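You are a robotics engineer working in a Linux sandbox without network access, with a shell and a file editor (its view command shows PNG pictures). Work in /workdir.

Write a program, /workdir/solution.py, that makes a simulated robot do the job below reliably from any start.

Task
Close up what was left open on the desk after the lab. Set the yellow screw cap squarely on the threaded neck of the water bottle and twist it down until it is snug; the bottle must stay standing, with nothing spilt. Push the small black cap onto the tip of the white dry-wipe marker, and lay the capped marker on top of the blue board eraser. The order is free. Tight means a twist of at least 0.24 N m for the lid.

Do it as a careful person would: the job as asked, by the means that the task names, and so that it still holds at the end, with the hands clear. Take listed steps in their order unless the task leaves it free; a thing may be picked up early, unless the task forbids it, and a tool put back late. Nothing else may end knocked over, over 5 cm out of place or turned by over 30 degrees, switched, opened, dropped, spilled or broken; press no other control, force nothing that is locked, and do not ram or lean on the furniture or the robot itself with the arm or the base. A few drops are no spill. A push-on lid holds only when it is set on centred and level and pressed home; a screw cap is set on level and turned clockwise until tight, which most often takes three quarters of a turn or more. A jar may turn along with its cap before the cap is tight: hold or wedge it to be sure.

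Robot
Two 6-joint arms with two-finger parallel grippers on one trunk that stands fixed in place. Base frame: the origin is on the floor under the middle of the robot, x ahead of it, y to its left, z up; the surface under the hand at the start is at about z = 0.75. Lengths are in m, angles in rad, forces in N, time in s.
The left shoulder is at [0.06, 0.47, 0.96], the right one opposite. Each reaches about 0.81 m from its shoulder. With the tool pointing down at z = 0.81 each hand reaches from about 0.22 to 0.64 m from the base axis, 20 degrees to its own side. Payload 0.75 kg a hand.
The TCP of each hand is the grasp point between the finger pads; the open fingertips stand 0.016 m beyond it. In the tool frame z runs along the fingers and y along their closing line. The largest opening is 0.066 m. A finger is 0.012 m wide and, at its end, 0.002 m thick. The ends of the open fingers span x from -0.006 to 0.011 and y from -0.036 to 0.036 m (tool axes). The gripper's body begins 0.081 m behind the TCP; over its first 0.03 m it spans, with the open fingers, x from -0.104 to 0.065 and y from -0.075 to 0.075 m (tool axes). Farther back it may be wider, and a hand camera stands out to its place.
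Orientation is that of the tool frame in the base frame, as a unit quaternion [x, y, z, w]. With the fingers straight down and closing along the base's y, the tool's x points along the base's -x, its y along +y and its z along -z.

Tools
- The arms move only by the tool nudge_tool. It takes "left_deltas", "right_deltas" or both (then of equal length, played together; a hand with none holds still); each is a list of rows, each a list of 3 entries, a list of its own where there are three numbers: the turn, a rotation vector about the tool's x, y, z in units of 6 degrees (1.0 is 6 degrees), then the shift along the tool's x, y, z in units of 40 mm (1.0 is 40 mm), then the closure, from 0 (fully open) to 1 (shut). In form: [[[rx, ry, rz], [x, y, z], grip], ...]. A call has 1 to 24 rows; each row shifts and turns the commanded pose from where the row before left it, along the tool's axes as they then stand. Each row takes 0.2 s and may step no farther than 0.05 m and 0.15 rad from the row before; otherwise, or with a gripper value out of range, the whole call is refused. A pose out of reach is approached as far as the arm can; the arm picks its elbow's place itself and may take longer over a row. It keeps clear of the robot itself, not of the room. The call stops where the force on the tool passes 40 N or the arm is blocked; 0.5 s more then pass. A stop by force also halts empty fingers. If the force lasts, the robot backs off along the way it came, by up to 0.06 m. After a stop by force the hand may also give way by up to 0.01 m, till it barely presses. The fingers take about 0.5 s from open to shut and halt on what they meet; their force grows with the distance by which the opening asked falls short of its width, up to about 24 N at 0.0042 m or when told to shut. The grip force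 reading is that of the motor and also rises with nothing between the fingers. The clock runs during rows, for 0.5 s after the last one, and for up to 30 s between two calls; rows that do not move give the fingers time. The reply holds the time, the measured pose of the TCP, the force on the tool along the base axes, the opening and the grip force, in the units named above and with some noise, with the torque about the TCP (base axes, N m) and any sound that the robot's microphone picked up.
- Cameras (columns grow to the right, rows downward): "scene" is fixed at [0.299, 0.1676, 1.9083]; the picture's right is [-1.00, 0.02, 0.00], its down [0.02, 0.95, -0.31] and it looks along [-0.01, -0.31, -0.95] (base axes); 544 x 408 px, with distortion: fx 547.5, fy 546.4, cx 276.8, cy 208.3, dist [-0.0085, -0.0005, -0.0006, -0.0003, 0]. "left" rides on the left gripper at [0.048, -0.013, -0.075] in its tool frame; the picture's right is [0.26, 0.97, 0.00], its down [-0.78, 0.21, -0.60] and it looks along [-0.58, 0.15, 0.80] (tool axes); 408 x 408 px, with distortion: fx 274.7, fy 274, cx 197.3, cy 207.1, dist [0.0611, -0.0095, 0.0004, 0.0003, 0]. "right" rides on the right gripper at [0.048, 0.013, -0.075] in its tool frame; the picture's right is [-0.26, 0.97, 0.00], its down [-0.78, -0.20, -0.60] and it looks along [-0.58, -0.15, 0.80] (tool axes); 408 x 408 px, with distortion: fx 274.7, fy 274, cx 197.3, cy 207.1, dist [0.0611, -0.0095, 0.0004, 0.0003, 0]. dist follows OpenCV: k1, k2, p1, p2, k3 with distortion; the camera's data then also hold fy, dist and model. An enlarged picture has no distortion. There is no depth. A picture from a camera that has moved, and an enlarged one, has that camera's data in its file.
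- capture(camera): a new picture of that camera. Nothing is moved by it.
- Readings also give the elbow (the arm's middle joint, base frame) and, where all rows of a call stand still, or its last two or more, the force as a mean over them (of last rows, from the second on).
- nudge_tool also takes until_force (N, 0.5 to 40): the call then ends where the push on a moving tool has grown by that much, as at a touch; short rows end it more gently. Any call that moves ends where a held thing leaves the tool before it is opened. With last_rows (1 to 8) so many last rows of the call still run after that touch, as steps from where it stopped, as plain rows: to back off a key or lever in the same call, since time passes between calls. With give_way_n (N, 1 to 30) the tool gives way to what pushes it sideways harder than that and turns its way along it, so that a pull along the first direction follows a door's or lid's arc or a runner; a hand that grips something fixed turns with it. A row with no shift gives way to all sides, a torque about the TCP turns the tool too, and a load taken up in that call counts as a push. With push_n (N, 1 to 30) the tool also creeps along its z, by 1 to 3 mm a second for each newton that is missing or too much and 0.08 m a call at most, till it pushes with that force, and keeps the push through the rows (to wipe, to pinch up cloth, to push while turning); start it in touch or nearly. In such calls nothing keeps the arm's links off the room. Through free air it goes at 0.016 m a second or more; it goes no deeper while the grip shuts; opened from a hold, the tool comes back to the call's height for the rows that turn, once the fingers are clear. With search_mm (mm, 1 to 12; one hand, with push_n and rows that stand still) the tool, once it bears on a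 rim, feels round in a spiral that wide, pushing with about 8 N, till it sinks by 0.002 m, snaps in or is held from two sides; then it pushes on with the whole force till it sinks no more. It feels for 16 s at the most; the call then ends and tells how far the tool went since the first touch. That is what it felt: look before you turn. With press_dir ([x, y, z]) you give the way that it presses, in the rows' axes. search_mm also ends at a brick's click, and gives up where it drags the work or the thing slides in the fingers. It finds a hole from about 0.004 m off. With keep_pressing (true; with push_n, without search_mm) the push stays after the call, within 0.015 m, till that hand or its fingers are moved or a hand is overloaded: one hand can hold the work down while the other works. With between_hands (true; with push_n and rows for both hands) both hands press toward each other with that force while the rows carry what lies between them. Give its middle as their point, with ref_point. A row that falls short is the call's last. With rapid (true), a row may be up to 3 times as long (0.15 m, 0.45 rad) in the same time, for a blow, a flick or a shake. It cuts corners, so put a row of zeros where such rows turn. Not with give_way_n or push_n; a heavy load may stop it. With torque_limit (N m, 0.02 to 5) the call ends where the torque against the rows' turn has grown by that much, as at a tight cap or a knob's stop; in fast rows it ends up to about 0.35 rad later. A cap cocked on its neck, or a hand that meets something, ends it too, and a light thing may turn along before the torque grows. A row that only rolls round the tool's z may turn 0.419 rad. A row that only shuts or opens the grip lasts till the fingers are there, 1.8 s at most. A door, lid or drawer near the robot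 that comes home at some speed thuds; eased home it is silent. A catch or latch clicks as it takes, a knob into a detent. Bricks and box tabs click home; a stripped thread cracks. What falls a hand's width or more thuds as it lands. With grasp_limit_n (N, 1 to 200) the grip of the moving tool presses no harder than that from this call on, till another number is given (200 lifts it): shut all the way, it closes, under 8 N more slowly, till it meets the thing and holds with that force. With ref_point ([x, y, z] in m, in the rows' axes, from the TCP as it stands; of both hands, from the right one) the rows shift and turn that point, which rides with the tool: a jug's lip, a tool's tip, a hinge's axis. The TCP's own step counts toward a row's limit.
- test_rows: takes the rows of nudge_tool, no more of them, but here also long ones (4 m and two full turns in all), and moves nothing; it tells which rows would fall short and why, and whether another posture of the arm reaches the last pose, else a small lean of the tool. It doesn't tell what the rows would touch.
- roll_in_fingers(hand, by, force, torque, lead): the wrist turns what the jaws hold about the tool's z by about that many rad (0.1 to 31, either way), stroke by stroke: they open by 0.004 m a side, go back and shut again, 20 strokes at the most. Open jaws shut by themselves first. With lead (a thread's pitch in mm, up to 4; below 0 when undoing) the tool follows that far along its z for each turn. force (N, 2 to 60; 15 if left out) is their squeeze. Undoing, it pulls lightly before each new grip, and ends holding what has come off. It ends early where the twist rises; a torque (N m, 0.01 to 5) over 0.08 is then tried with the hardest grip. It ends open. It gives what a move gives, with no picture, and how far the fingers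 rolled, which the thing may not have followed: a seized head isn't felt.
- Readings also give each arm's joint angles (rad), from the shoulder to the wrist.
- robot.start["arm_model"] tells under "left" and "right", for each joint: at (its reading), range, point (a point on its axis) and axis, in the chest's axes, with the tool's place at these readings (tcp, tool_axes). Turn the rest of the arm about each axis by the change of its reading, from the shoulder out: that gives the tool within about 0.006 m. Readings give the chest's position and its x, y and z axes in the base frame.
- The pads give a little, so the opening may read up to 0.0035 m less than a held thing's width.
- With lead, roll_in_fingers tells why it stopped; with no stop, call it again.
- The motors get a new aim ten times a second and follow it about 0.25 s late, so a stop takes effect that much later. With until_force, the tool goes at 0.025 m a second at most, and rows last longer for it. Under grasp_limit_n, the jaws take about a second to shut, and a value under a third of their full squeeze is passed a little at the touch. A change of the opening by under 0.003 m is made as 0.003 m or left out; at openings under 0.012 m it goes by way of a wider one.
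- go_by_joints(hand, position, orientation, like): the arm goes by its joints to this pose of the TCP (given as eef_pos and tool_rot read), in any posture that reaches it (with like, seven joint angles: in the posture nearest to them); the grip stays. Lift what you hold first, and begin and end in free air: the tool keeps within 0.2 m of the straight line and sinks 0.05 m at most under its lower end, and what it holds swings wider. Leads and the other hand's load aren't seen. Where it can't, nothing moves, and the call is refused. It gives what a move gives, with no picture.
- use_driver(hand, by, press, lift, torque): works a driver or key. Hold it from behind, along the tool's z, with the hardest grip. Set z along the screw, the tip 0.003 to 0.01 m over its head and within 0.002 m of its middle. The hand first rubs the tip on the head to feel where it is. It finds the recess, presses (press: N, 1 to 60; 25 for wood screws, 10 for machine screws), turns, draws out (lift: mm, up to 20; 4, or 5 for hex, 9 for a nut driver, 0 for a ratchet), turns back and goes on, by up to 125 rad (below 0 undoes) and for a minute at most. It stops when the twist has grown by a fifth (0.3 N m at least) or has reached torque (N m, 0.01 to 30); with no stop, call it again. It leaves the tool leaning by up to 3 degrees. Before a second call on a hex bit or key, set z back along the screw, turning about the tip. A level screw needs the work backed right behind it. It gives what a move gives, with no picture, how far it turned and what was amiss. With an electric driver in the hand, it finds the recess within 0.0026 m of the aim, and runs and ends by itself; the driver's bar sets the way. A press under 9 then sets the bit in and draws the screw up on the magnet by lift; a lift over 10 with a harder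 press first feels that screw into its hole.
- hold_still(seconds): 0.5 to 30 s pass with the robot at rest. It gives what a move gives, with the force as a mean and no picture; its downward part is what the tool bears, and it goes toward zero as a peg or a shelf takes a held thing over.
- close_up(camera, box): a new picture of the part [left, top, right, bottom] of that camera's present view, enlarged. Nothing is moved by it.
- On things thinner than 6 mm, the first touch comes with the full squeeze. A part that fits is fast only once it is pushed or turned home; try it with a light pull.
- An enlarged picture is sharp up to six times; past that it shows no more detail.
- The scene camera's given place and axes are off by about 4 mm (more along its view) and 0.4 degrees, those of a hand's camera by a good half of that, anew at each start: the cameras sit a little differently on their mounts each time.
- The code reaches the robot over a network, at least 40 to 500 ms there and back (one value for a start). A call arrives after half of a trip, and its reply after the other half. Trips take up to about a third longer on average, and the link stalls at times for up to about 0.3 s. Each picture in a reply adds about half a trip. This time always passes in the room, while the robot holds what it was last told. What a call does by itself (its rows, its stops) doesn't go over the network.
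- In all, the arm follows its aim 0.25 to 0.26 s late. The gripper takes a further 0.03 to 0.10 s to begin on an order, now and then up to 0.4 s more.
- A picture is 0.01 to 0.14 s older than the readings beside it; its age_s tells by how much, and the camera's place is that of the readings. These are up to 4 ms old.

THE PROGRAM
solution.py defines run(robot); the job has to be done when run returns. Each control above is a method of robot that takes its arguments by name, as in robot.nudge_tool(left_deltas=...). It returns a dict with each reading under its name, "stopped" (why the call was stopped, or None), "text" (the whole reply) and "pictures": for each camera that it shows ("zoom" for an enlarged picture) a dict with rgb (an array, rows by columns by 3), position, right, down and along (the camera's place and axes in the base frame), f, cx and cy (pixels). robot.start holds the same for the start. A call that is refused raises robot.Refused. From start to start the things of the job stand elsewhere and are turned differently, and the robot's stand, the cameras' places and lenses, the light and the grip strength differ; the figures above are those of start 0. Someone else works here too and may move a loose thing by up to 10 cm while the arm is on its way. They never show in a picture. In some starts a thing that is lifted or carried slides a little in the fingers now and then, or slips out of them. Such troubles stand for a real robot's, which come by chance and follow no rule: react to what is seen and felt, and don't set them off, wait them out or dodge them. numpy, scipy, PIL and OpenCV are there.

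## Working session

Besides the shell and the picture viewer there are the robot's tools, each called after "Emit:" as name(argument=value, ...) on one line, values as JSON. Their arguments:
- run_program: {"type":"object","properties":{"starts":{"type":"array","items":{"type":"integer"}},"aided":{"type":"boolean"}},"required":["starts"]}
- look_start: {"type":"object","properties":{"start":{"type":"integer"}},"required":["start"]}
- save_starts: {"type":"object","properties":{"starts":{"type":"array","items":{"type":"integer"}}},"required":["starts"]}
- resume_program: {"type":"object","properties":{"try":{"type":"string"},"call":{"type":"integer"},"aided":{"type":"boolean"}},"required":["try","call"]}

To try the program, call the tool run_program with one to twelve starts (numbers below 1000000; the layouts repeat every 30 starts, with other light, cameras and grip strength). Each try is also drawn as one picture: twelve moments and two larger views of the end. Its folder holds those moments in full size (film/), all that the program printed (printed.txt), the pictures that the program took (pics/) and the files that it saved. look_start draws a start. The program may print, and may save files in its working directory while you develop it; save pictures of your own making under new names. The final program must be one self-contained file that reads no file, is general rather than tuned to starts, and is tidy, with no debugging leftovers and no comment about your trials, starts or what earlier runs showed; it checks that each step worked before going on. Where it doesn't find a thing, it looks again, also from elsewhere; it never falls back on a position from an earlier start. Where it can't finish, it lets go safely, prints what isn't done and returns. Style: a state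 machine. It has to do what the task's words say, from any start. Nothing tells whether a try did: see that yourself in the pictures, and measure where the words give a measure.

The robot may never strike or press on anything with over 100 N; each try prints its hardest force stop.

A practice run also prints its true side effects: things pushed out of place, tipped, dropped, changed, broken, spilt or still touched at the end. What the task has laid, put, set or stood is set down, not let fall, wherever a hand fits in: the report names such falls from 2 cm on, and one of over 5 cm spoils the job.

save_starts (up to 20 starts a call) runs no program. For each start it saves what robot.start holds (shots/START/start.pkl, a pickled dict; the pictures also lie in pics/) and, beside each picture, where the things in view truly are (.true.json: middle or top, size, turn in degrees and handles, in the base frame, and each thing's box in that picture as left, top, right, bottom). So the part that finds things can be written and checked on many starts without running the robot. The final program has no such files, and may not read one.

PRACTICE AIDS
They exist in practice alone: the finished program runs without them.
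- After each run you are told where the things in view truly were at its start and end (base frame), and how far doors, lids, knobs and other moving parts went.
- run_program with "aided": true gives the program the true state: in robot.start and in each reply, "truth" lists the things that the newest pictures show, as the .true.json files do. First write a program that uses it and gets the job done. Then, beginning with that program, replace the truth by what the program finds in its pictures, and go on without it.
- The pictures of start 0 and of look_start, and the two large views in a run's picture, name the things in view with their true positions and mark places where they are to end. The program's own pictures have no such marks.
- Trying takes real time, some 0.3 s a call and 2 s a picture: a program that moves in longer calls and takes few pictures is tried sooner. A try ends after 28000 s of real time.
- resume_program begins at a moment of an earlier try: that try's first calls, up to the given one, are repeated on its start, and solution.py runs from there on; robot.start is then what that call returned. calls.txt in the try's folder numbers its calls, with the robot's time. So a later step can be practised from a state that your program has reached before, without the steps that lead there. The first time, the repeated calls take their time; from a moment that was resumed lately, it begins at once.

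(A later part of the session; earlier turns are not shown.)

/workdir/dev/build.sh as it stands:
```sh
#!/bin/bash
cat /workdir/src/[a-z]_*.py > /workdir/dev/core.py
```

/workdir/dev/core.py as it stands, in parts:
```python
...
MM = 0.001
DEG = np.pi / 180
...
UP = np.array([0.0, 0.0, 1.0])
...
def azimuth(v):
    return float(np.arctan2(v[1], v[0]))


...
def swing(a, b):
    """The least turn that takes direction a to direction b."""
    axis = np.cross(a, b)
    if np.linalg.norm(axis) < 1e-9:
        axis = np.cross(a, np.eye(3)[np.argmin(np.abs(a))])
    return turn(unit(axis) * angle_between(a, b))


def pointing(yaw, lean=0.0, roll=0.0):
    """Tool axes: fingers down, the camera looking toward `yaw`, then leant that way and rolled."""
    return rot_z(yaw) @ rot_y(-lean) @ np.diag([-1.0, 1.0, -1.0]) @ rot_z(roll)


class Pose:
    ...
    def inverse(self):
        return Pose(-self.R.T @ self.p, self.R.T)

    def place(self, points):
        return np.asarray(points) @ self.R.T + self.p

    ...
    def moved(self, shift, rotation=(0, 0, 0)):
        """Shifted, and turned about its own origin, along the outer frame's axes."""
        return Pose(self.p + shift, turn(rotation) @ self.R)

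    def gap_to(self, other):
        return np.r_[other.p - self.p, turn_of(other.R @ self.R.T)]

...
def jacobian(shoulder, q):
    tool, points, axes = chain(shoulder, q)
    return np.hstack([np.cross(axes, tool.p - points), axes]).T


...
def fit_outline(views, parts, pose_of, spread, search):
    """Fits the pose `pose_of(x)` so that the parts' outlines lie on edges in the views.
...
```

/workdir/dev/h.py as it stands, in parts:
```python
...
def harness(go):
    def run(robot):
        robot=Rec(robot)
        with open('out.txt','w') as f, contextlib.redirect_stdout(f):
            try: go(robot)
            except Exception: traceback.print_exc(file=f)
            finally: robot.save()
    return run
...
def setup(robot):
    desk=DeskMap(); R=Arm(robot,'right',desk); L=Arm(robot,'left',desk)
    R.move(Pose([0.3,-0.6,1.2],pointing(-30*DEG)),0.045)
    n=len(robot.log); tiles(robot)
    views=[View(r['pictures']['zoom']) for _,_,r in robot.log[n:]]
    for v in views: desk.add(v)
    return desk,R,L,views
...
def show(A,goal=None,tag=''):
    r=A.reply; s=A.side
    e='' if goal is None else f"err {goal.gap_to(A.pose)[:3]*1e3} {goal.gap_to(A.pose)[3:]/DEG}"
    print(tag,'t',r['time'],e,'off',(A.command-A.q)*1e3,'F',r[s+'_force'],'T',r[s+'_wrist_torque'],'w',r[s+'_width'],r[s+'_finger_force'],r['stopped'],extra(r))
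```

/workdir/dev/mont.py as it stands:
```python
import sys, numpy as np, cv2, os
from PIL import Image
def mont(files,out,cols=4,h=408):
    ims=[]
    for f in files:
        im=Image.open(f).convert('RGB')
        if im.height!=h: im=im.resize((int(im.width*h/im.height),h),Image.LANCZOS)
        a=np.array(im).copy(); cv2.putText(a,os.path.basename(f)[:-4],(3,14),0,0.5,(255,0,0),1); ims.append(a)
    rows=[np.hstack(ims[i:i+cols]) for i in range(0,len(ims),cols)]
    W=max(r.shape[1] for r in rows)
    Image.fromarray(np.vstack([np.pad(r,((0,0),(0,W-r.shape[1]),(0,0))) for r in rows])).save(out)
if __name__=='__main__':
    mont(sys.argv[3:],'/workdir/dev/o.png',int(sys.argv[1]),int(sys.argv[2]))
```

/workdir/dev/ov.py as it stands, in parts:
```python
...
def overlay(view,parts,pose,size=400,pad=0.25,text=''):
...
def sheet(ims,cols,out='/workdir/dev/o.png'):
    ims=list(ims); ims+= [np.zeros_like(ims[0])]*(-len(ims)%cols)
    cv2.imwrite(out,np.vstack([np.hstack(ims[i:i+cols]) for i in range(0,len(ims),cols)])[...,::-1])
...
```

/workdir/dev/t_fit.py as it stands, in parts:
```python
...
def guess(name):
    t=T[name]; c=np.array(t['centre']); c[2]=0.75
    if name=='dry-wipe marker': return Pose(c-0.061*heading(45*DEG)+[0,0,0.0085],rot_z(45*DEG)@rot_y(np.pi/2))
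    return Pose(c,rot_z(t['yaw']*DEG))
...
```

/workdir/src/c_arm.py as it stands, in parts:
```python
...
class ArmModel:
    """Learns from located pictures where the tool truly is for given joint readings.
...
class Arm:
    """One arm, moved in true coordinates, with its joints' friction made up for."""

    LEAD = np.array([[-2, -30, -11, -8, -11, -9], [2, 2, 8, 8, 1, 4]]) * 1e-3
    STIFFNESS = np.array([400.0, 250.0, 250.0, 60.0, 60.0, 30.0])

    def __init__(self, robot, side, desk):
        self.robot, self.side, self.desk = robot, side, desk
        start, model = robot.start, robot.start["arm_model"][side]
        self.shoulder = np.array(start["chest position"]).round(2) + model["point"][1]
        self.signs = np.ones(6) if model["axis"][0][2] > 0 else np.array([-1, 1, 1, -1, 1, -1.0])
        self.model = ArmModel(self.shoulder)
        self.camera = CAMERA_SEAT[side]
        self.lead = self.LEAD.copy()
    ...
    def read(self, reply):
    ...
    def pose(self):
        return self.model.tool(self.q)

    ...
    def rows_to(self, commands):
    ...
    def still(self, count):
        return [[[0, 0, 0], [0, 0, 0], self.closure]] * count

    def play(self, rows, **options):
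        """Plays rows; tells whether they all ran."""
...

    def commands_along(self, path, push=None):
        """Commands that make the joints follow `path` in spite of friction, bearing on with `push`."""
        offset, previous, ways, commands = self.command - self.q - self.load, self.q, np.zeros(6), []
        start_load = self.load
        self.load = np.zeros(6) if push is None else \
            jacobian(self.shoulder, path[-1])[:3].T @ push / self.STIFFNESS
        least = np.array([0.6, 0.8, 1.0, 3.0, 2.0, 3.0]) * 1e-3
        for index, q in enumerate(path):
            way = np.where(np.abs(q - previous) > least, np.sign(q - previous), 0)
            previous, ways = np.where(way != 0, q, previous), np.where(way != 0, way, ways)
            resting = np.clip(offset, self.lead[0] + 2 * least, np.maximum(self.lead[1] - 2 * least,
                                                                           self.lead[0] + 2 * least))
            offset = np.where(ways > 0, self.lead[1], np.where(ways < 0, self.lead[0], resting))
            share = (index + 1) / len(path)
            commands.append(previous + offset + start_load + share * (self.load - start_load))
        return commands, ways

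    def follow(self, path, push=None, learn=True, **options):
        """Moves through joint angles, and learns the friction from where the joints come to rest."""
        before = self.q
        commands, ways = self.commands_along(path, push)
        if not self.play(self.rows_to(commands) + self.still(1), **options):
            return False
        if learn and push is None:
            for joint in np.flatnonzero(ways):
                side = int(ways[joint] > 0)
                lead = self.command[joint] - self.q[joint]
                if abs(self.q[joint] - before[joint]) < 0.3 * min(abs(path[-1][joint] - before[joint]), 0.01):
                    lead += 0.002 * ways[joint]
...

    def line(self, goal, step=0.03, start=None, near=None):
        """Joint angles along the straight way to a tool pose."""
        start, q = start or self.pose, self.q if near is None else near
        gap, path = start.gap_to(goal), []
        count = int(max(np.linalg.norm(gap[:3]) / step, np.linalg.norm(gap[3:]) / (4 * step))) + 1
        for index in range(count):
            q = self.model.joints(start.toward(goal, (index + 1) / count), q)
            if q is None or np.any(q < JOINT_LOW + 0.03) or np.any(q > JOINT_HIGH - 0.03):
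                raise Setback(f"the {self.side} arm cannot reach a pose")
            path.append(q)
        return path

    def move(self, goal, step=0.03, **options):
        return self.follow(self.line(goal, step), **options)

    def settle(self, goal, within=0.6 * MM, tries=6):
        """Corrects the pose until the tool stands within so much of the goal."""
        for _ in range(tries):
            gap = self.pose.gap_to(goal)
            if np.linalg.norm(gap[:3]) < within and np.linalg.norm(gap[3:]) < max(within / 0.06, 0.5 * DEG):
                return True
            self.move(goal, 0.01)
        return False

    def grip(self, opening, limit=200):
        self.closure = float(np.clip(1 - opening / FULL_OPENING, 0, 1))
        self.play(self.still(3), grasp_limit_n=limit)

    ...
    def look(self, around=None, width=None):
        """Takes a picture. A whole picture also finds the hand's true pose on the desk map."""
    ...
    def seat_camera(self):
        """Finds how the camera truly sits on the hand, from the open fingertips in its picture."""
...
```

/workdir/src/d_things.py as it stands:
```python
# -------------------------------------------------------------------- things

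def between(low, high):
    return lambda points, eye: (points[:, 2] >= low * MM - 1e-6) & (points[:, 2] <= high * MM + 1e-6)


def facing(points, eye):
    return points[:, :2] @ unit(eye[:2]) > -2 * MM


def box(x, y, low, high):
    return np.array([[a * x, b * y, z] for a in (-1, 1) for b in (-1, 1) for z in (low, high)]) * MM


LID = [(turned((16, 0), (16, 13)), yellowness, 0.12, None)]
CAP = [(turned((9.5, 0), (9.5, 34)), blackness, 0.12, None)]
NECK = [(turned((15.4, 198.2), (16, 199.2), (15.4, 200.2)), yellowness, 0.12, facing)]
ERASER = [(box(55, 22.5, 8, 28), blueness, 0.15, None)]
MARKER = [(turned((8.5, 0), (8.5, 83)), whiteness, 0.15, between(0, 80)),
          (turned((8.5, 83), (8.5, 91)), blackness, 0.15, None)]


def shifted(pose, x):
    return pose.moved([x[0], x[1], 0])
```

View /workdir/dev/o.png

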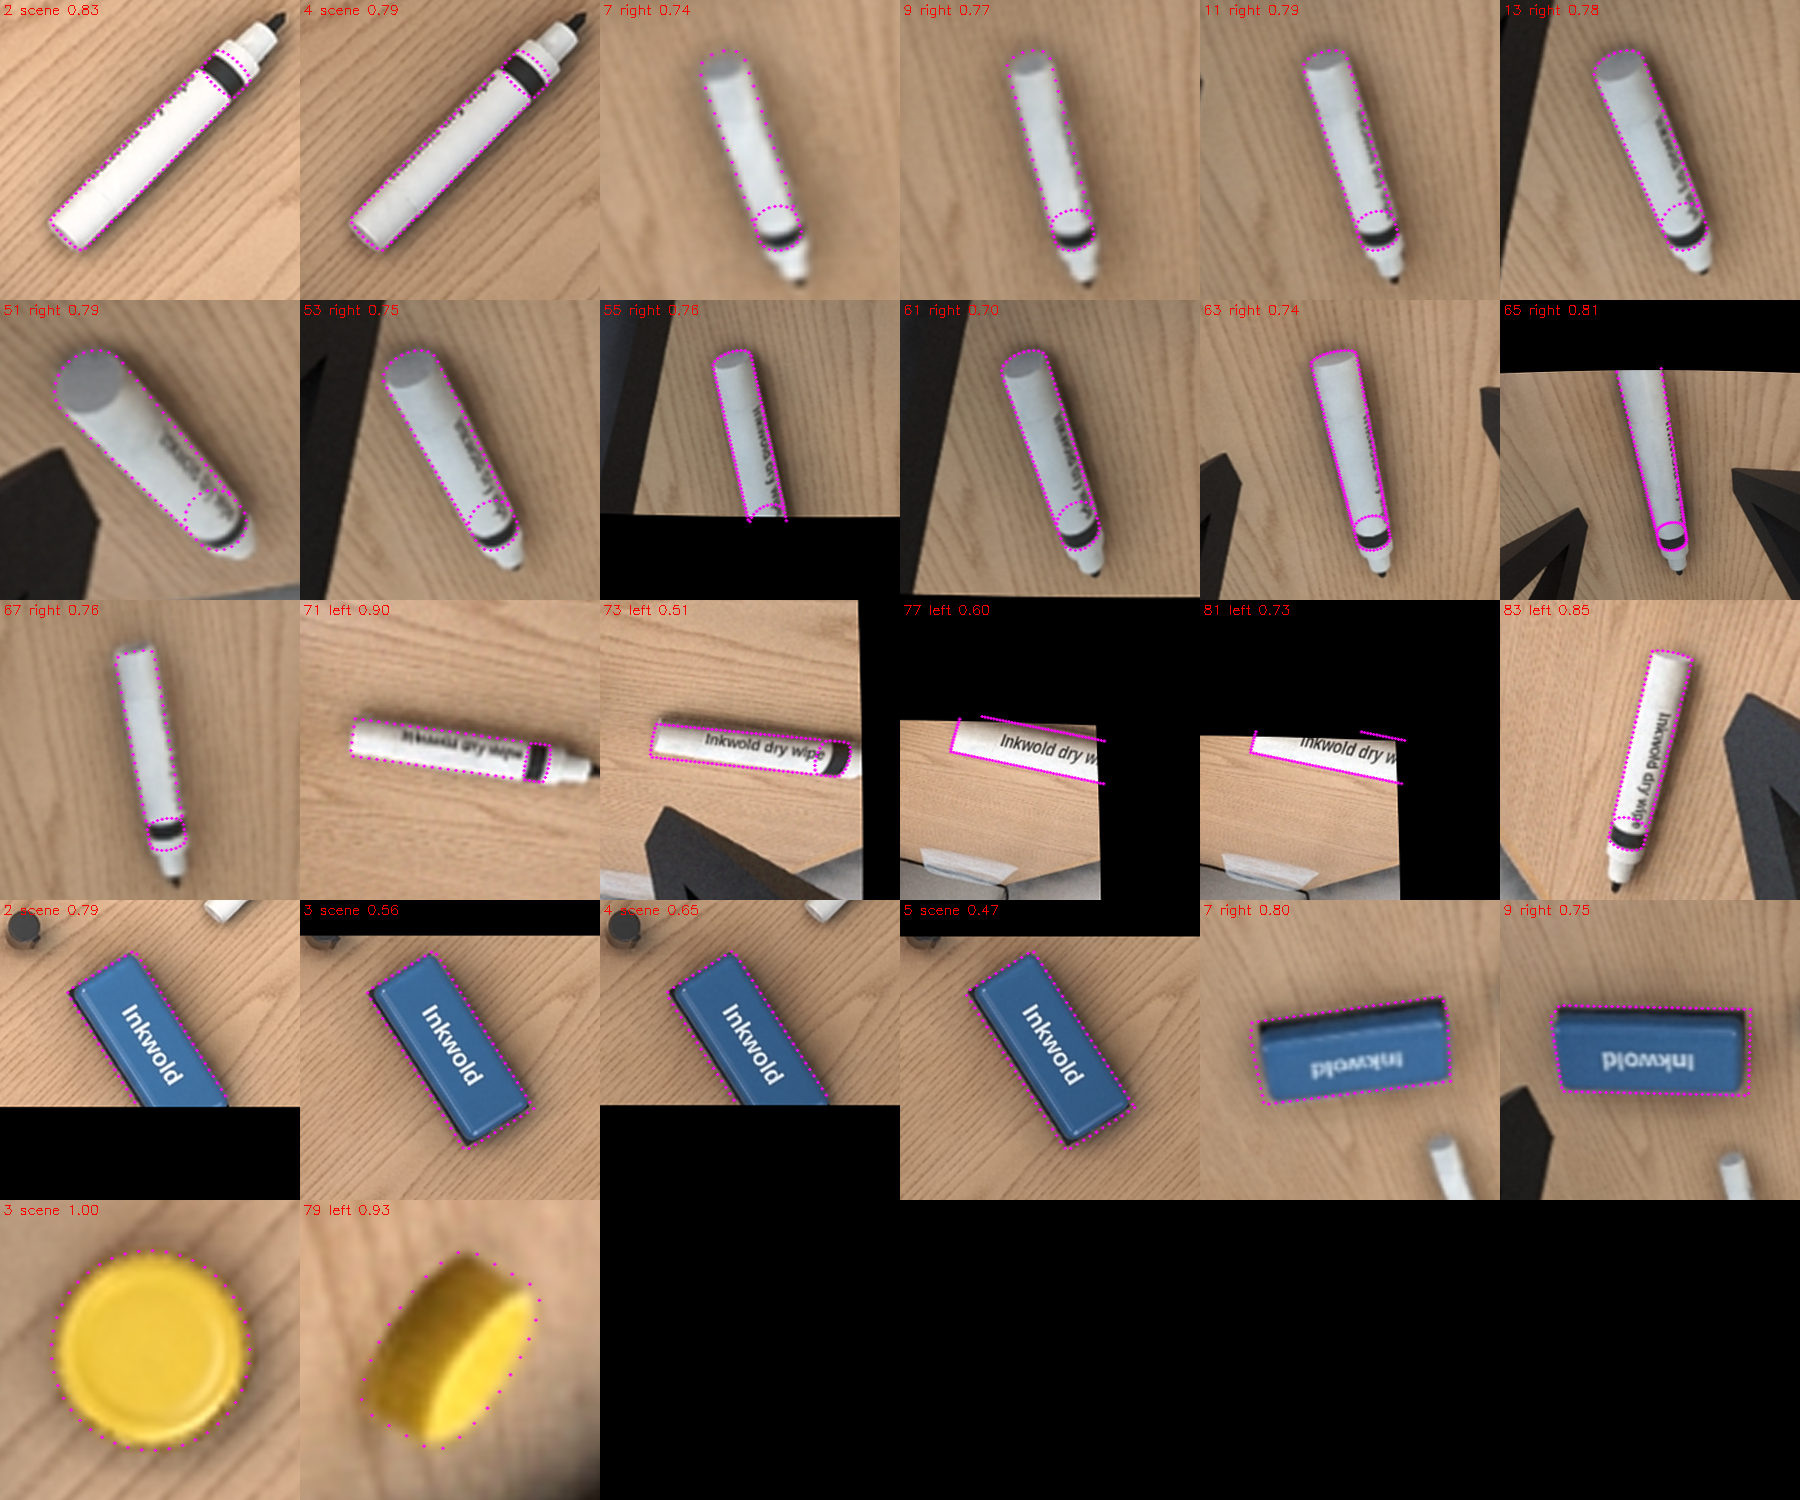

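```bash
cd /workdir; python3 - <<'E'
s=open('src/c_arm.py').read()
s=s.replace('''    LEAD = np.array([[-2, -30, -11, -8, -11, -9], [2, 2, 8, 8, 1, 4]]) * 1e-3
    STIFFNESS = np.array([400.0, 250.0, 250.0, 60.0, 60.0, 30.0])
''','''    LEAD = np.array([[-2, -33, -6, -1, -6, -4], [2, 3, 2, 4, 2, 3]]) * 1e-3
    STIFFNESS = np.array([100.0, 280.0, 240.0, 15.0, 37.0, 10.0])
''')
a=s.index("    def commands_along"); b=s.index("    def line(")
s=s[:a]+'''    def commands_along(self, path, push=None):
        """Commands that make the joints follow `path` in spite of friction, bearing on with `push`."""
        offset = np.clip(self.command - self.q - self.load, *self.lead)
        previous, first_load, commands = self.q, self.load, []
        for index, q in enumerate(path):
            moves = np.abs(q - previous) > 1.5e-3
            offset = np.where(moves, np.where(q > previous, self.lead[1], self.lead[0]), offset)
            previous = np.where(moves, q, previous)
            load = np.zeros(6)
            if push is not None:
                slopes = jacobian(self.shoulder, q)[:3]
                load, offset[1] = slopes.T @ push / self.STIFFNESS, self.lead[int(slopes[:, 1] @ push > 0), 1]
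            self.load = first_load + (index + 1) / len(path) * (load - first_load)
            commands.append(q + offset + self.load)
        return commands

    def follow(self, path, push=None, free=True, **options):
        """Moves through joint angles. In free air it learns the shoulder's friction on the way."""
        before = path[-2] if len(path) > 1 else self.q
        if not self.play(self.rows_to(self.commands_along(path, push)) + self.still(1), **options):
            return False
        if free and push is None and abs(path[-1][1] - before[1]) > 4e-3:
            way = int(path[-1][1] > before[1])
            seen = np.clip(self.command[1] - self.q[1] - self.LEAD[way, 1], -0.015, 0.015) + self.LEAD[way, 1]
            self.lead[way, 1] += 0.4 * (seen - self.lead[way, 1])
        return True

'''+s[b:]
a=s.index("    def settle("); b=s.index("    def grip(")
s=s[:a]+'''    def settle(self, goal, within=0.6 * MM, loose=None, tries=12):
        """Trims the pose until it is within so much of the goal; along `loose` it may be farther off."""
        weight = np.diag([1, 1, 1, 0.07, 0.07, 0.07])
        if loose is not None:
            weight[:3, :3] -= 0.85 * np.outer(loose, loose)
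        for attempt in range(tries):
            gap = weight @ self.pose.gap_to(goal)
            if np.linalg.norm(gap) < within * (1 + attempt / tries):
                return True
            slopes = weight @ jacobian(self.shoulder, self.q)
            offset = self.command[1] - self.q[1] - self.load[1]
            for reluctance in (0.02, 0.25):
                damping = np.diag([0.02, reluctance, 0.02, 0.01, 0.01, 0.01]) ** 2
                step = np.linalg.solve(slopes.T @ slopes + damping, slopes.T @ gap)
                slack = self.lead[int(step[1] > 0), 1] - offset
                if abs(slack) < 0.015:
                    break
            else:
                step[1] = step[1] + slack / 0.7 if abs(step[1]) > 1.5e-3 else 0
            self.play(self.rows_to([self.command + 0.7 * step]) + self.still(1))
        return False

'''+s[b:]
open('src/c_arm.py','w').write(s)
s=open('src/d_things.py').read()
s=s.replace("ERASER = [(box(55, 22.5, 8, 28), blueness, 0.15, None)]","ERASER = [(np.vstack([box(55, 22.5, 0, 8), box(53, 21.5, 8, 25), box(51, 19, 25, 28)]), blackness, 0.15, None)]")
open('src/d_things.py','w').write(s)
E
bash dev/build.sh; (cd dev; python3 t_fit.py 004_start8 eraser | head -8)
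cat >> dev/h.py <<'E'
import ov
FITS=[]
def note(view,parts,fit,tag):
    FITS.append(ov.overlay(view,parts,fit.pose,300,text=f'{tag} {fit.in_sight:.2f} {fit.agreed:.2f}')); ov.sheet(FITS[-36:],6,'fits.png')
def measure(A,parts,guess,width,spread=(0.005,0.005,1e-4,1e-4,1e-4,1e-4),search=0.01,tag='',whole=True):
    mid=guess.place(np.vstack([p[0] for p in parts]).mean(0))
    if whole: print('located',A.look().located)
    v=A.look(mid,width)
    f=fit_outline([v],parts,lambda x:guess.moved(x[:3],x[3:]),np.array(spread),search)
    print('fit',tag,guess.gap_to(f.pose)[:3]*1e3,guess.gap_to(f.pose)[3:]/DEG,round(f.in_sight,2),round(f.agreed,2)); note(v,parts,f,tag)
    return f.pose
def calibrate(R):
    R.move(Pose([0.36,-0.15,1.1],pointing(40*DEG)),0.045); R.look()
    R.move(Pose([0.44,-0.12,0.88],pointing(40*DEG)),0.045)
    f=R.seat_camera(); print('seat',f.in_sight,f.agreed,f.pose.p*1e3)
    R.model=ArmModel(R.shoulder); print(R.look().located)
def settle(A,goal,*a,**k):
    n=len(A.robot.log); ok=A.settle(goal,*a,**k); show(A,goal,f'settled {ok} in {len(A.robot.log)-n}')
def tr(robot,*names):
    r=robot.capture(camera='scene')
    for t in r['truth']:
        if t['name'] in names: print('   truth',{k:v for k,v in t.items() if k not in('box','size')})
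E
cat > solution.py <<'E'
import sys; sys.path.insert(0,'/workdir/dev')
from h import *
def go(robot):
    desk,R,L,views=setup(robot)
    T={t['name']:t for t in robot.start['truth']}
    calibrate(R)
    G=lambda n:Pose([*T[n]['centre'][:2],0.75])
    lid,bottle=G('lid'),G('water bottle')
    R.move(Pose([0.36,-0.15,1.05],pointing(40*DEG)),0.045)
    yb=azimuth(bottle.p-R.shoulder)
    R.move(Pose(bottle.p+[0,0,0.27],pointing(yb)),0.045)
    bottle=measure(R,NECK,bottle,0.07,search=0.015,tag='neck')
    D=pointing(70*DEG)
    R.move(Pose(lid.p+[0.01,0.01,0.28],D),0.045); R.move(Pose(lid.p+[0,0,0.11],D),0.03)
    lid=measure(R,LID,lid,0.08,search=0.015,tag='lid')
    R.grip(0.05); R.move(Pose(lid.p+[0,0,0.045],D))
    lid=measure(R,LID,lid,0.06,search=0.004,tag='lid')
    goal=Pose(lid.p+[0,0,0.019]-0.002*D[:,0],D)
    R.move(goal.moved([0,0,0.004]),0.008); settle(R,goal,0.7*MM)
    R.grip(0); show(R,goal,'gripped'); held=R.pose.inverse()@lid
    R.move(goal.moved([0,0,0.03]),0.01)
    S=(0.003,0.003,0.003,0.1,0.1,1e-4)
    held=R.pose.inverse()@measure(R,LID,R.pose@held,0.06,S,0.004,'held'); print('held',held.p*1e3,held.axis)
    tr(robot,'lid','water bottle')
    R.move(Pose(lid.p+[0,0,0.27],D),0.03)
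    def tool(h,yaw): return Pose(bottle.p+[0,0,h],pointing(yaw)@held.R)
    def over(h,yaw):
        Rt=pointing(yaw); Rt=swing(Rt@held.axis,UP)@Rt
        return Pose(bottle.p+[0,0,h]-Rt@held.p,Rt)
    y0=yb+150*DEG
    R.move(over(0.24,yb),0.03); R.look(); R.move(over(0.24,y0),0.03)
    for h in (0.235,0.222):
        R.move(over(h,y0),0.01)
        bottle=measure(R,NECK,bottle,0.06,search=0.004,tag='neck')
    held=R.pose.inverse()@measure(R,LID,R.pose@held,0.06,S,0.003,'held',False); print('held',held.p*1e3,held.axis)
    R.move(over(0.218,y0),0.01); settle(R,over(0.217,y0),loose=UP)
    H=lambda:((R.pose@held).p-bottle.p)*1e3
    for h in np.arange(0.214,0.197,-0.002):
        R.move(over(h,y0),0.01,free=False); show(R,over(h,y0),f'down {h:.3f} {H()}')
        if H()[2]>h*1e3+4: break
    R.look((R.pose@held).p,0.07); tr(robot,'lid','water bottle')
    yaw=y0
    for i in range(15):
        h=H()[2]*MM; yaw-=20*DEG
        R.move(over(h,yaw),0.03,push=-UP*8,torque_limit=0.5); show(R,over(h,yaw),f'turn {(y0-yaw)/DEG:.0f} {H()}')
        tr(robot,'lid','water bottle')
        if R.reply['stopped']: break
    R.look((R.pose@held).p,0.07)
    R.move(R.pose,free=False); R.grip(0.06); R.move(R.pose.moved([0,0,0.06])); R.look(bottle.p+[0,0,0.205],0.07)
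run=harness(go)
E
```

```text
board eraser 2 scene px 0.90 [ 3.9 -4.7  0. ] 0.74 0.91
board eraser 3 scene px 0.90 [ 3.9 -4.2  0. ] 1.00 0.90
board eraser 4 scene px 0.90 [ 3.8 -4.6  0. ] 0.73 0.91
board eraser 5 scene px 0.90 [ 4.1 -4.   0. ] 1.00 0.93
board eraser 7 right px 1.70 [ 4.2 -4.   0. ] 1.00 0.96
board eraser 9 right px 1.40 [ 4.5 -3.9  0. ] 1.00 0.92
board eraser 11 right px 0.94 [ 4.5 -3.7  0. ] 1.00 0.61
board eraser 13 right px 0.64 [ 5.4 -4.   0. ] 0.57 0.67
```

Emit:
run_program(starts=[10], aided=true)

```text
start 10: the program ran to its end; ended at 89 s after 90 calls; force stops 0; side effects: none; picture: runs/010_start10/film.png
truly, at the start (base frame, m): dry-wipe marker middle [0.541, -0.073, 0.758], turned -45.0 degrees; board eraser middle [0.257, -0.19, 0.764], turned 152.0 degrees; water bottle middle [0.459, -0.274, 0.856], turned -173.0 degrees; microphone mute key middle [0.264, -0.54, 0.925], slid to -0.0 (shut 0.0, open 0.002); microphone head middle [0.264, -0.54, 0.87], turned to -0.0 degrees (shut 0.0, open 35.0); lid middle [0.24, -0.311, 0.756], turned -45.0 degrees; desk microphone middle [0.264, -0.54, 0.8], turned -45.0 degrees; kit leaflet middle [0.386, -0.443, 0.751], its own corners [[0.296, -0.453, 0.75], [0.366, -0.531, 0.751], [0.476, -0.432, 0.75], [0.406, -0.354, 0.75]], 100% lying open; monitor screen middle [0.565, -0.657, 1.033], turned to -0.0 degrees (shut 0.0, open 15.0); microphone cord middle [0.398, -0.617, 0.781]; phone home key middle [0.503, -0.433, 0.761], slid to -0.0 (shut 0.0, open 0.002); pen middle [0.534, -0.489, 0.765], turned -42.0 degrees; white bottle cap middle [0.301, -0.654, 0.76], turned -45.0 degrees; blue toy car middle [0.172, -0.649, 0.762], turned -146.0 degrees; mobile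 phone middle [0.55, -0.479, 0.755], turned -45.0 degrees; marker cap middle [0.383, -0.128, 0.767], turned -45.0 degrees
truly, at the end (base frame, m): dry-wipe marker middle [0.541, -0.073, 0.758], turned -45.0 degrees; board eraser middle [0.257, -0.19, 0.764], turned 152.0 degrees; water bottle middle [0.459, -0.274, 0.856], turned -174.0 degrees; lid middle [0.317, -0.266, 0.766], turned 180.0 degrees; marker cap middle [0.383, -0.128, 0.767], turned -45.0 degrees; phone home key middle [0.503, -0.433, 0.761], slid to -0.0 (shut 0.0, open 0.002); kit leaflet middle [0.386, -0.443, 0.751], its own corners [[0.296, -0.453, 0.75], [0.366, -0.531, 0.751], [0.476, -0.432, 0.75], [0.406, -0.354, 0.75]], 100% lying open; microphone mute key middle [0.264, -0.54, 0.925], slid to -0.0 (shut 0.0, open 0.002); pen middle [0.534, -0.489, 0.765], turned -42.0 degrees; mobile phone middle [0.55, -0.479, 0.755], turned -45.0 degrees; white bead middle [0.622, -0.43, 0.753], turned 115.0 degrees; sticky note middle [0.728, -0.459, 0.866], turned -45.0 degrees; microphone head middle [0.264, -0.54, 0.87], turned to -0.0 degrees (shut 0.0, open 35.0); sticky note leaf middle [0.718, -0.45, 0.839], its own corners [[0.729, -0.409, 0.817], [0.678, -0.46, 0.817], [0.702, -0.484, 0.866], [0.753, -0.433, 0.866]], 61% lying open; monitor screen middle [0.565, -0.657, 1.033], turned to -0.0 degrees (shut 0.0, open 15.0); desk microphone middle [0.264, -0.54, 0.8], turned -45.0 degrees
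truly, parts that move: microphone mute key slides from 0 (shut) to 2 (open) mm: -0 at the start, -0 to -0 on the way, -0 at the end; microphone head turns from 0 (shut) to 35 (open) degrees: -0 at the start, -0 to -0 on the way, -0 at the end; monitor screen turns from 0 (shut) to 15 (open) degrees: -0 at the start, -0 to -0 on the way, -0 at the end; phone home key slides from 0 (shut) to 2 (open) mm: -0 at the start, -0 to -0 on the way, -0 at the end; top left desk drawer slides from 0 (shut) to 400 (open) mm: 0 at the start, 0 to 0 on the way, 0 at the end; middle left desk drawer slides from 0 (shut) to 400 (open) mm: 0 at the start, 0 to 0 on the way, 0 at the end; top right desk drawer slides from 0 (shut) to 400 (open) mm: 0 at the start, 0 to 0 on the way, 0 at the end; middle right desk drawer slides from 0 (shut) to 400 (open) mm: 0 at the start, 0 to 0 on the way, 0 at the end
```

```bash
cd /workdir; d=$(ls -d runs/*/ | tail -1); cut -c1-270 $d/out.txt
```

```text
seat 1.0 1.0 [-0.41  0.46  1.17]
True
located True
fit neck [-0.28 -6.59  0.09] [ 0. -0. -0.] 1.0 0.93
located True
fit lid [-1.24 -8.57 -0.05] [-0.  0. -0.] 1.0 0.46
located True
fit lid [ 0.05 -0.08 -0.02] [-0.  0. -0.] 1.0 0.46
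settled True in 3 t 29.8 err [-0.22  0.62  0.54] [ 0.01  0.03 -0.05] off [  2.18   7.91  12.71  21.4   -6.55 -18.32] F [2.7, 2.8, 6.2] T [-0.01, -0.08, 0.02] w 0.05 0.1 None []
gripped t 31.3 err [-0.55  0.37  0.23] [ 0.03 -0.02  0.  ] off [  1.93   7.7   10.6   21.86  -3.38 -18.05] F [6.9, 2.5, 13.9] T [-0.49, 0.25, -0.01] w 0.0306 30.2 None []
located True
fit held [-0.06  0.16 -3.9 ] [-3.16  2.52 -0.  ] 0.71 0.99
held [ 2.04 -0.49 23.12] [-0.07 -0.02 -1.  ]
   truth {'name': 'water bottle', 'centre': [0.459, -0.274, 0.856], 'yaw': -173.0, 'tilt': 0, 'foot_top_z': [0.75, 0.963]}
   truth {'name': 'lid', 'centre': [0.243, -0.312, 0.789], 'yaw': -45.0, 'tilt': 1, 'foot_top_z': [0.782, 0.795]}
located True
fit neck [-0.77 -0.92  0.04] [-0.  0.  0.] 1.0 0.86
located True
fit neck [-0.46  0.18  0.02] [-0.  0. -0.] 0.98 0.89
fit held [-0.37  0.06  0.23] [ 0.97  3.01 -0.  ] 0.72 0.98
held [ 1.66 -0.53 22.92] [-0.01 -0.01 -1.  ]
settled True in 2 t 52.1 err [ 0.38  0.32 -0.65] [ 0.09 -0.08 -0.02] off [  2.15 -35.01   8.77  -2.8   -2.66   2.55] F [20.6, 8.0, 4.6] T [-0.04, 0.38, 0.02] w 0.0306 30.3 None []
down 0.214 [  1.5    1.01 216.19] t 53.1 err [1.35 0.91 2.18] [ 0.24 -0.38 -0.02] off [  1.92 -27.38   8.02  -2.09  -5.08   2.32] F [13.5, 5.1, 2.8] T [-0.07, 0.34, 0.03] w 0.0306 30.2 None []
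down 0.212 [  2.87   1.29 213.2 ] t 54.2 err [2.62 1.24 1.18] [ 0.14 -0.63  0.03] off [0.8  2.18 8.72 1.47 0.18 1.49] F [4.4, 1.5, 7.6] T [-0.15, 0.38, 0.07] w 0.0306 29.9 None []
down 0.210 [  1.2    0.26 210.79] t 55.4 err [1.11 0.29 0.78] [-0.06 -0.22  0.02] off [ 0.08  0.87  6.64  6.7  -0.01  0.7 ] F [5.5, 1.3, 6.2] T [-0.14, 0.31, 0.09] w 0.0306 30.2 None []
down 0.208 [  2.2    1.37 209.94] t 56.5 err [2.02 1.3  1.92] [ 0.16 -0.44  0.03] off [-0.99 -0.63 10.77  4.79 -5.01 -0.07] F [3.9, 2.2, 9.7] T [-0.29, 0.35, -0.01] w 0.0306 29.9 None []
down 0.206 [  2.28   1.36 209.94] t 57.5 err [2.1  1.3  3.93] [ 0.16 -0.45  0.02] off [ -1.97  -1.1   15.98   4.83 -11.07  -0.93] F [-1.1, 0.8, 6.6] T [-0.37, 0.25, 0.03] w 0.0306 30.7 None []
down 0.204 [  3.92   1.2  210.29] t 58.6 err [3.54 1.01 6.26] [ 0.5  -0.94 -0.06] off [-0.16  2.75 17.32  2.98 -6.47 -0.13] F [12.7, 6.1, 17.3] T [-0.51, 0.33, 0.11] w 0.0306 30.2 None []
   truth {'name': 'water bottle', 'centre': [0.46, -0.274, 0.857], 'yaw': -173.0, 'tilt': 0, 'foot_top_z': [0.75, 0.963]}
   truth {'name': 'lid', 'centre': [0.463, -0.273, 0.97], 'yaw': 61.0, 'tilt': 1, 'foot_top_z': [0.963, 0.977]}
turn 20 [  3.93  -2.45 210.15] t 60.5 err [ 3.59 -2.21 -0.17] [-0.64 -0.85  0.45] off [ 2.54 14.44 14.45  5.4   9.32  8.91] F [11.7, 3.7, 16.1] T [-0.05, -0.47, 0.07] w 0.0306 29.8 None []
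   truth {'name': 'water bottle', 'centre': [0.458, -0.274, 0.857], 'yaw': -173.0, 'tilt': 1, 'foot_top_z': [0.75, 0.964]}
   truth {'name': 'lid', 'centre': [0.463, -0.277, 0.97], 'yaw': 41.0, 'tilt': 0, 'foot_top_z': [0.963, 0.976]}
turn 40 [  3.51  -3.59 210.06] t 62.2 err [ 3.27 -3.19 -0.11] [-1.01 -0.59  0.43] off [ 2.45 12.22 17.99 10.61  1.43  7.79] F [14.6, 5.4, 18.6] T [-0.36, -0.07, 0.1] w 0.0306 30.4 None []
   truth {'name': 'water bottle', 'centre': [0.458, -0.273, 0.857], 'yaw': -173.0, 'tilt': 0, 'foot_top_z': [0.75, 0.964]}
   truth {'name': 'lid', 'centre': [0.463, -0.279, 0.97], 'yaw': 22.0, 'tilt': 0, 'foot_top_z': [0.963, 0.976]}
turn 60 [  3.63  -4.17 210.24] t 63.9 err [ 3.45 -3.8   0.15] [-0.95 -0.42  0.35] off [  4.91  11.1   20.59   8.57 -10.09   9.08] F [14.7, 4.3, 21.3] T [-0.5, 0.45, 0.19] w 0.0306 29.6 None []
   truth {'name': 'water bottle', 'centre': [0.458, -0.272, 0.857], 'yaw': -174.0, 'tilt': 1, 'foot_top_z': [0.75, 0.964]}
   truth {'name': 'lid', 'centre': [0.462, -0.28, 0.97], 'yaw': 2.0, 'tilt': 0, 'foot_top_z': [0.963, 0.977]}
turn 80 [  4.69  -4.66 210.86] t 65.6 err [ 4.4  -4.31  0.58] [-0.89 -0.71  0.35] off [ 6.32 12.67 19.63 10.22 -5.29 10.39] F [12.6, 2.8, 19.3] T [-0.35, 0.21, 0.21] w 0.0306 30.0 None []
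   truth {'name': 'water bottle', 'centre': [0.459, -0.271, 0.857], 'yaw': -174.0, 'tilt': 2, 'foot_top_z': [0.75, 0.965]}
   truth {'name': 'lid', 'centre': [0.462, -0.28, 0.971], 'yaw': -19.0, 'tilt': 1, 'foot_top_z': [0.964, 0.977]}
turn 100 [  3.47  -3.99 211.18] t 67.4 err [ 3.3  -3.72  0.29] [-0.69 -0.41  0.13] off [ 6.56 12.86 18.38  5.18 -6.52  7.64] F [12.1, 3.4, 20.3] T [-0.36, 0.46, 0.23] w 0.0306 30.0 None []
   truth {'name': 'water bottle', 'centre': [0.459, -0.268, 0.858], 'yaw': -174.0, 'tilt': 3, 'foot_top_z': [0.749, 0.966]}
   truth {'name': 'lid', 'centre': [0.461, -0.28, 0.971], 'yaw': -39.0, 'tilt': 1, 'foot_top_z': [0.964, 0.978]}
turn 120 [  3.29  -3.49 211.7 ] t 69.3 err [ 3.06 -3.24  0.5 ] [-0.63 -0.57  0.01] off [ 5.18 15.05 15.76  6.24 -3.94  4.19] F [5.4, -0.3, 16.2] T [-0.08, -0.14, 0.1] w 0.0306 30.2 None []
   truth {'name': 'water bottle', 'centre': [0.461, -0.266, 0.858], 'yaw': -174.0, 'tilt': 4, 'foot_top_z': [0.749, 0.967]}
   truth {'name': 'lid', 'centre': [0.46, -0.279, 0.972], 'yaw': -59.0, 'tilt': 1, 'foot_top_z': [0.964, 0.979]}
turn 140 [  0.83  -4.34 212.11] t 71.0 err [ 0.8  -4.05  0.4 ] [-0.72 -0.06  0.03] off [ 5.74 17.25 12.21  4.39 -3.38  5.57] F [-2.6, -2.7, 11.4] T [0.14, -0.36, 0.05] w 0.0306 30.4 None []
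   truth {'name': 'water bottle', 'centre': [0.462, -0.265, 0.858], 'yaw': -174.0, 'tilt': 5, 'foot_top_z': [0.748, 0.968]}
   truth {'name': 'lid', 'centre': [0.457, -0.279, 0.972], 'yaw': -79.0, 'tilt': 1, 'foot_top_z': [0.965, 0.979]}
turn 160 [  1.02  -2.44 212.31] t 72.7 err [ 0.92 -2.22  0.19] [-0.54 -0.24  0.04] off [ 2.76 16.91  3.95  3.48 -4.22  2.92] F [-6.3, -3.2, 9.0] T [-0.2, 0.26, 0.14] w 0.0306 30.2 None []
   truth {'name': 'water bottle', 'centre': [0.464, -0.264, 0.858], 'yaw': -175.0, 'tilt': 6, 'foot_top_z': [0.748, 0.969]}
   truth {'name': 'lid', 'centre': [0.457, -0.277, 0.972], 'yaw': -99.0, 'tilt': 2, 'foot_top_z': [0.965, 0.979]}
turn 180 [  0.67  -2.96 212.34] t 74.4 err [ 0.62 -2.73  0.03] [-0.57 -0.11 -0.05] off [ 3.77 16.94  3.29  3.28 -0.71  2.45] F [-16.2, -7.5, 2.6] T [0.07, -0.47, 0.05] w 0.0306 29.6 None []
   truth {'name': 'water bottle', 'centre': [0.466, -0.265, 0.858], 'yaw': -175.0, 'tilt': 6, 'foot_top_z': [0.748, 0.969]}
   truth {'name': 'lid', 'centre': [0.457, -0.277, 0.972], 'yaw': -119.0, 'tilt': 2, 'foot_top_z': [0.965, 0.979]}
turn 200 [ -0.04  -2.36 212.53] t 76.0 err [-0.06 -2.16  0.18] [-0.49 -0.06  0.14] off [ 2.66 18.21  1.88  1.86 -1.01  5.  ] F [-14.4, -6.7, 4.1] T [0.14, -0.46, 0.01] w 0.0306 29.7 None []
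   truth {'name': 'water bottle', 'centre': [0.468, -0.266, 0.858], 'yaw': -175.0, 'tilt': 6, 'foot_top_z': [0.748, 0.969]}
   truth {'name': 'lid', 'centre': [0.456, -0.276, 0.972], 'yaw': -139.0, 'tilt': 2, 'foot_top_z': [0.965, 0.979]}
turn 220 [  0.35  -2.16 212.69] t 77.8 err [ 0.3  -1.93  0.17] [-0.57 -0.13  0.26] off [ 1.72 17.15  3.34  3.67 -1.12  5.84] F [-15.2, -7.5, 3.5] T [0.08, -0.55, 0.02] w 0.0306 29.6 None []
   truth {'name': 'water bottle', 'centre': [0.47, -0.268, 0.858], 'yaw': -175.0, 'tilt': 7, 'foot_top_z': [0.748, 0.969]}
   truth {'name': 'lid', 'centre': [0.457, -0.275, 0.972], 'yaw': -159.0, 'tilt': 2, 'foot_top_z': [0.965, 0.979]}
turn 240 [  0.06  -1.68 210.47] t 79.4 err [ 0.16 -1.41 -2.23] [-0.65  0.22  0.3 ] off [-2.87 11.35  3.92  2.   -2.36  6.23] F [-10.0, -3.6, 3.2] T [0.0, -0.22, 0.07] w 0.0306 30.2 None []
   truth {'name': 'water bottle', 'centre': [0.472, -0.27, 0.858], 'yaw': -174.0, 'tilt': 7, 'foot_top_z': [0.748, 0.969]}
   truth {'name': 'lid', 'centre': [0.457, -0.274, 0.97], 'yaw': -179.0, 'tilt': 2, 'foot_top_z': [0.963, 0.977]}
turn 260 [  2.86  -1.37 210.16] t 81.1 err [ 2.64 -1.23 -0.29] [-0.35 -0.54  0.2 ] off [-1.3  14.15 14.25  2.71 -1.39  5.64] F [1.2, 1.1, 13.4] T [-0.13, -0.28, 0.08] w 0.0306 30.1 None []
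   truth {'name': 'water bottle', 'centre': [0.474, -0.272, 0.858], 'yaw': -174.0, 'tilt': 8, 'foot_top_z': [0.748, 0.968]}
   truth {'name': 'lid', 'centre': [0.46, -0.273, 0.97], 'yaw': 161.0, 'tilt': 1, 'foot_top_z': [0.963, 0.977]}
turn 280 [  1.05  -1.39 209.72] t 82.8 err [ 1.   -1.19 -0.43] [-0.49 -0.15  0.28] off [-1.93 14.19 13.67  1.34 -0.21  5.98] F [-5.7, -2.4, 8.5] T [-0.06, -0.7, 0.04] w 0.0306 30.0 None []
   truth {'name': 'water bottle', 'centre': [0.474, -0.275, 0.858], 'yaw': -174.0, 'tilt': 8, 'foot_top_z': [0.748, 0.969]}
   truth {'name': 'lid', 'centre': [0.459, -0.273, 0.97], 'yaw': 141.0, 'tilt': 2, 'foot_top_z': [0.963, 0.977]}
turn 300 [  2.08  -1.98 209.82] t 84.5 err [ 1.91 -1.69  0.12] [-0.71 -0.45  0.3 ] off [-3.31 14.43 15.16  6.53  0.23  4.67] F [1.0, 0.9, 14.2] T [-0.22, -0.3, 0.08] w 0.0306 30.0 None []
   truth {'name': 'water bottle', 'centre': [0.474, -0.279, 0.858], 'yaw': -174.0, 'tilt': 9, 'foot_top_z': [0.747, 0.97]}
   truth {'name': 'lid', 'centre': [0.461, -0.274, 0.97], 'yaw': 121.0, 'tilt': 1, 'foot_top_z': [0.963, 0.977]}
```

View /workdir/runs/010_start10/fits.png

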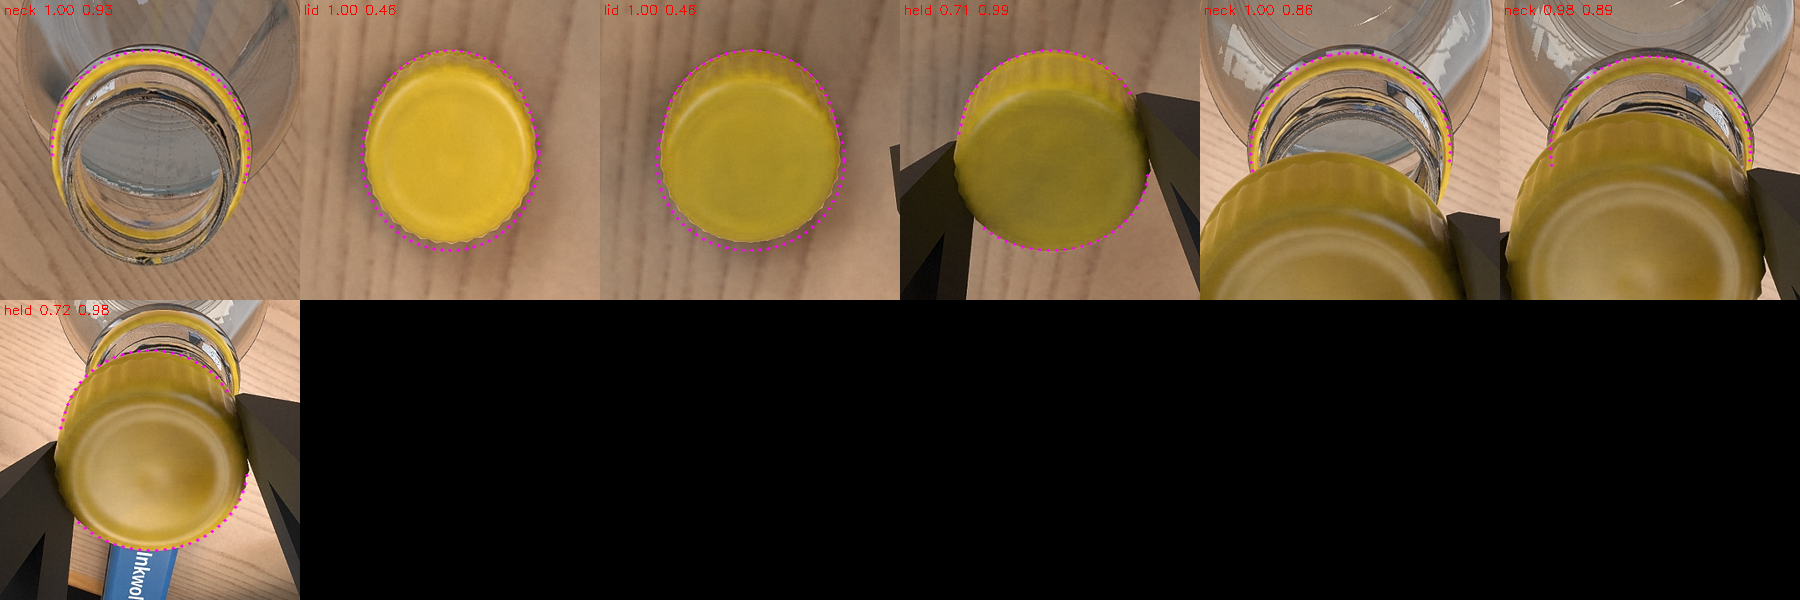

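```bash
cd /workdir; python3 dev/mont.py 4 408 $(ls runs/010_start10/pics/*zoom.png | tail -8)
```

```text
(no output)
```

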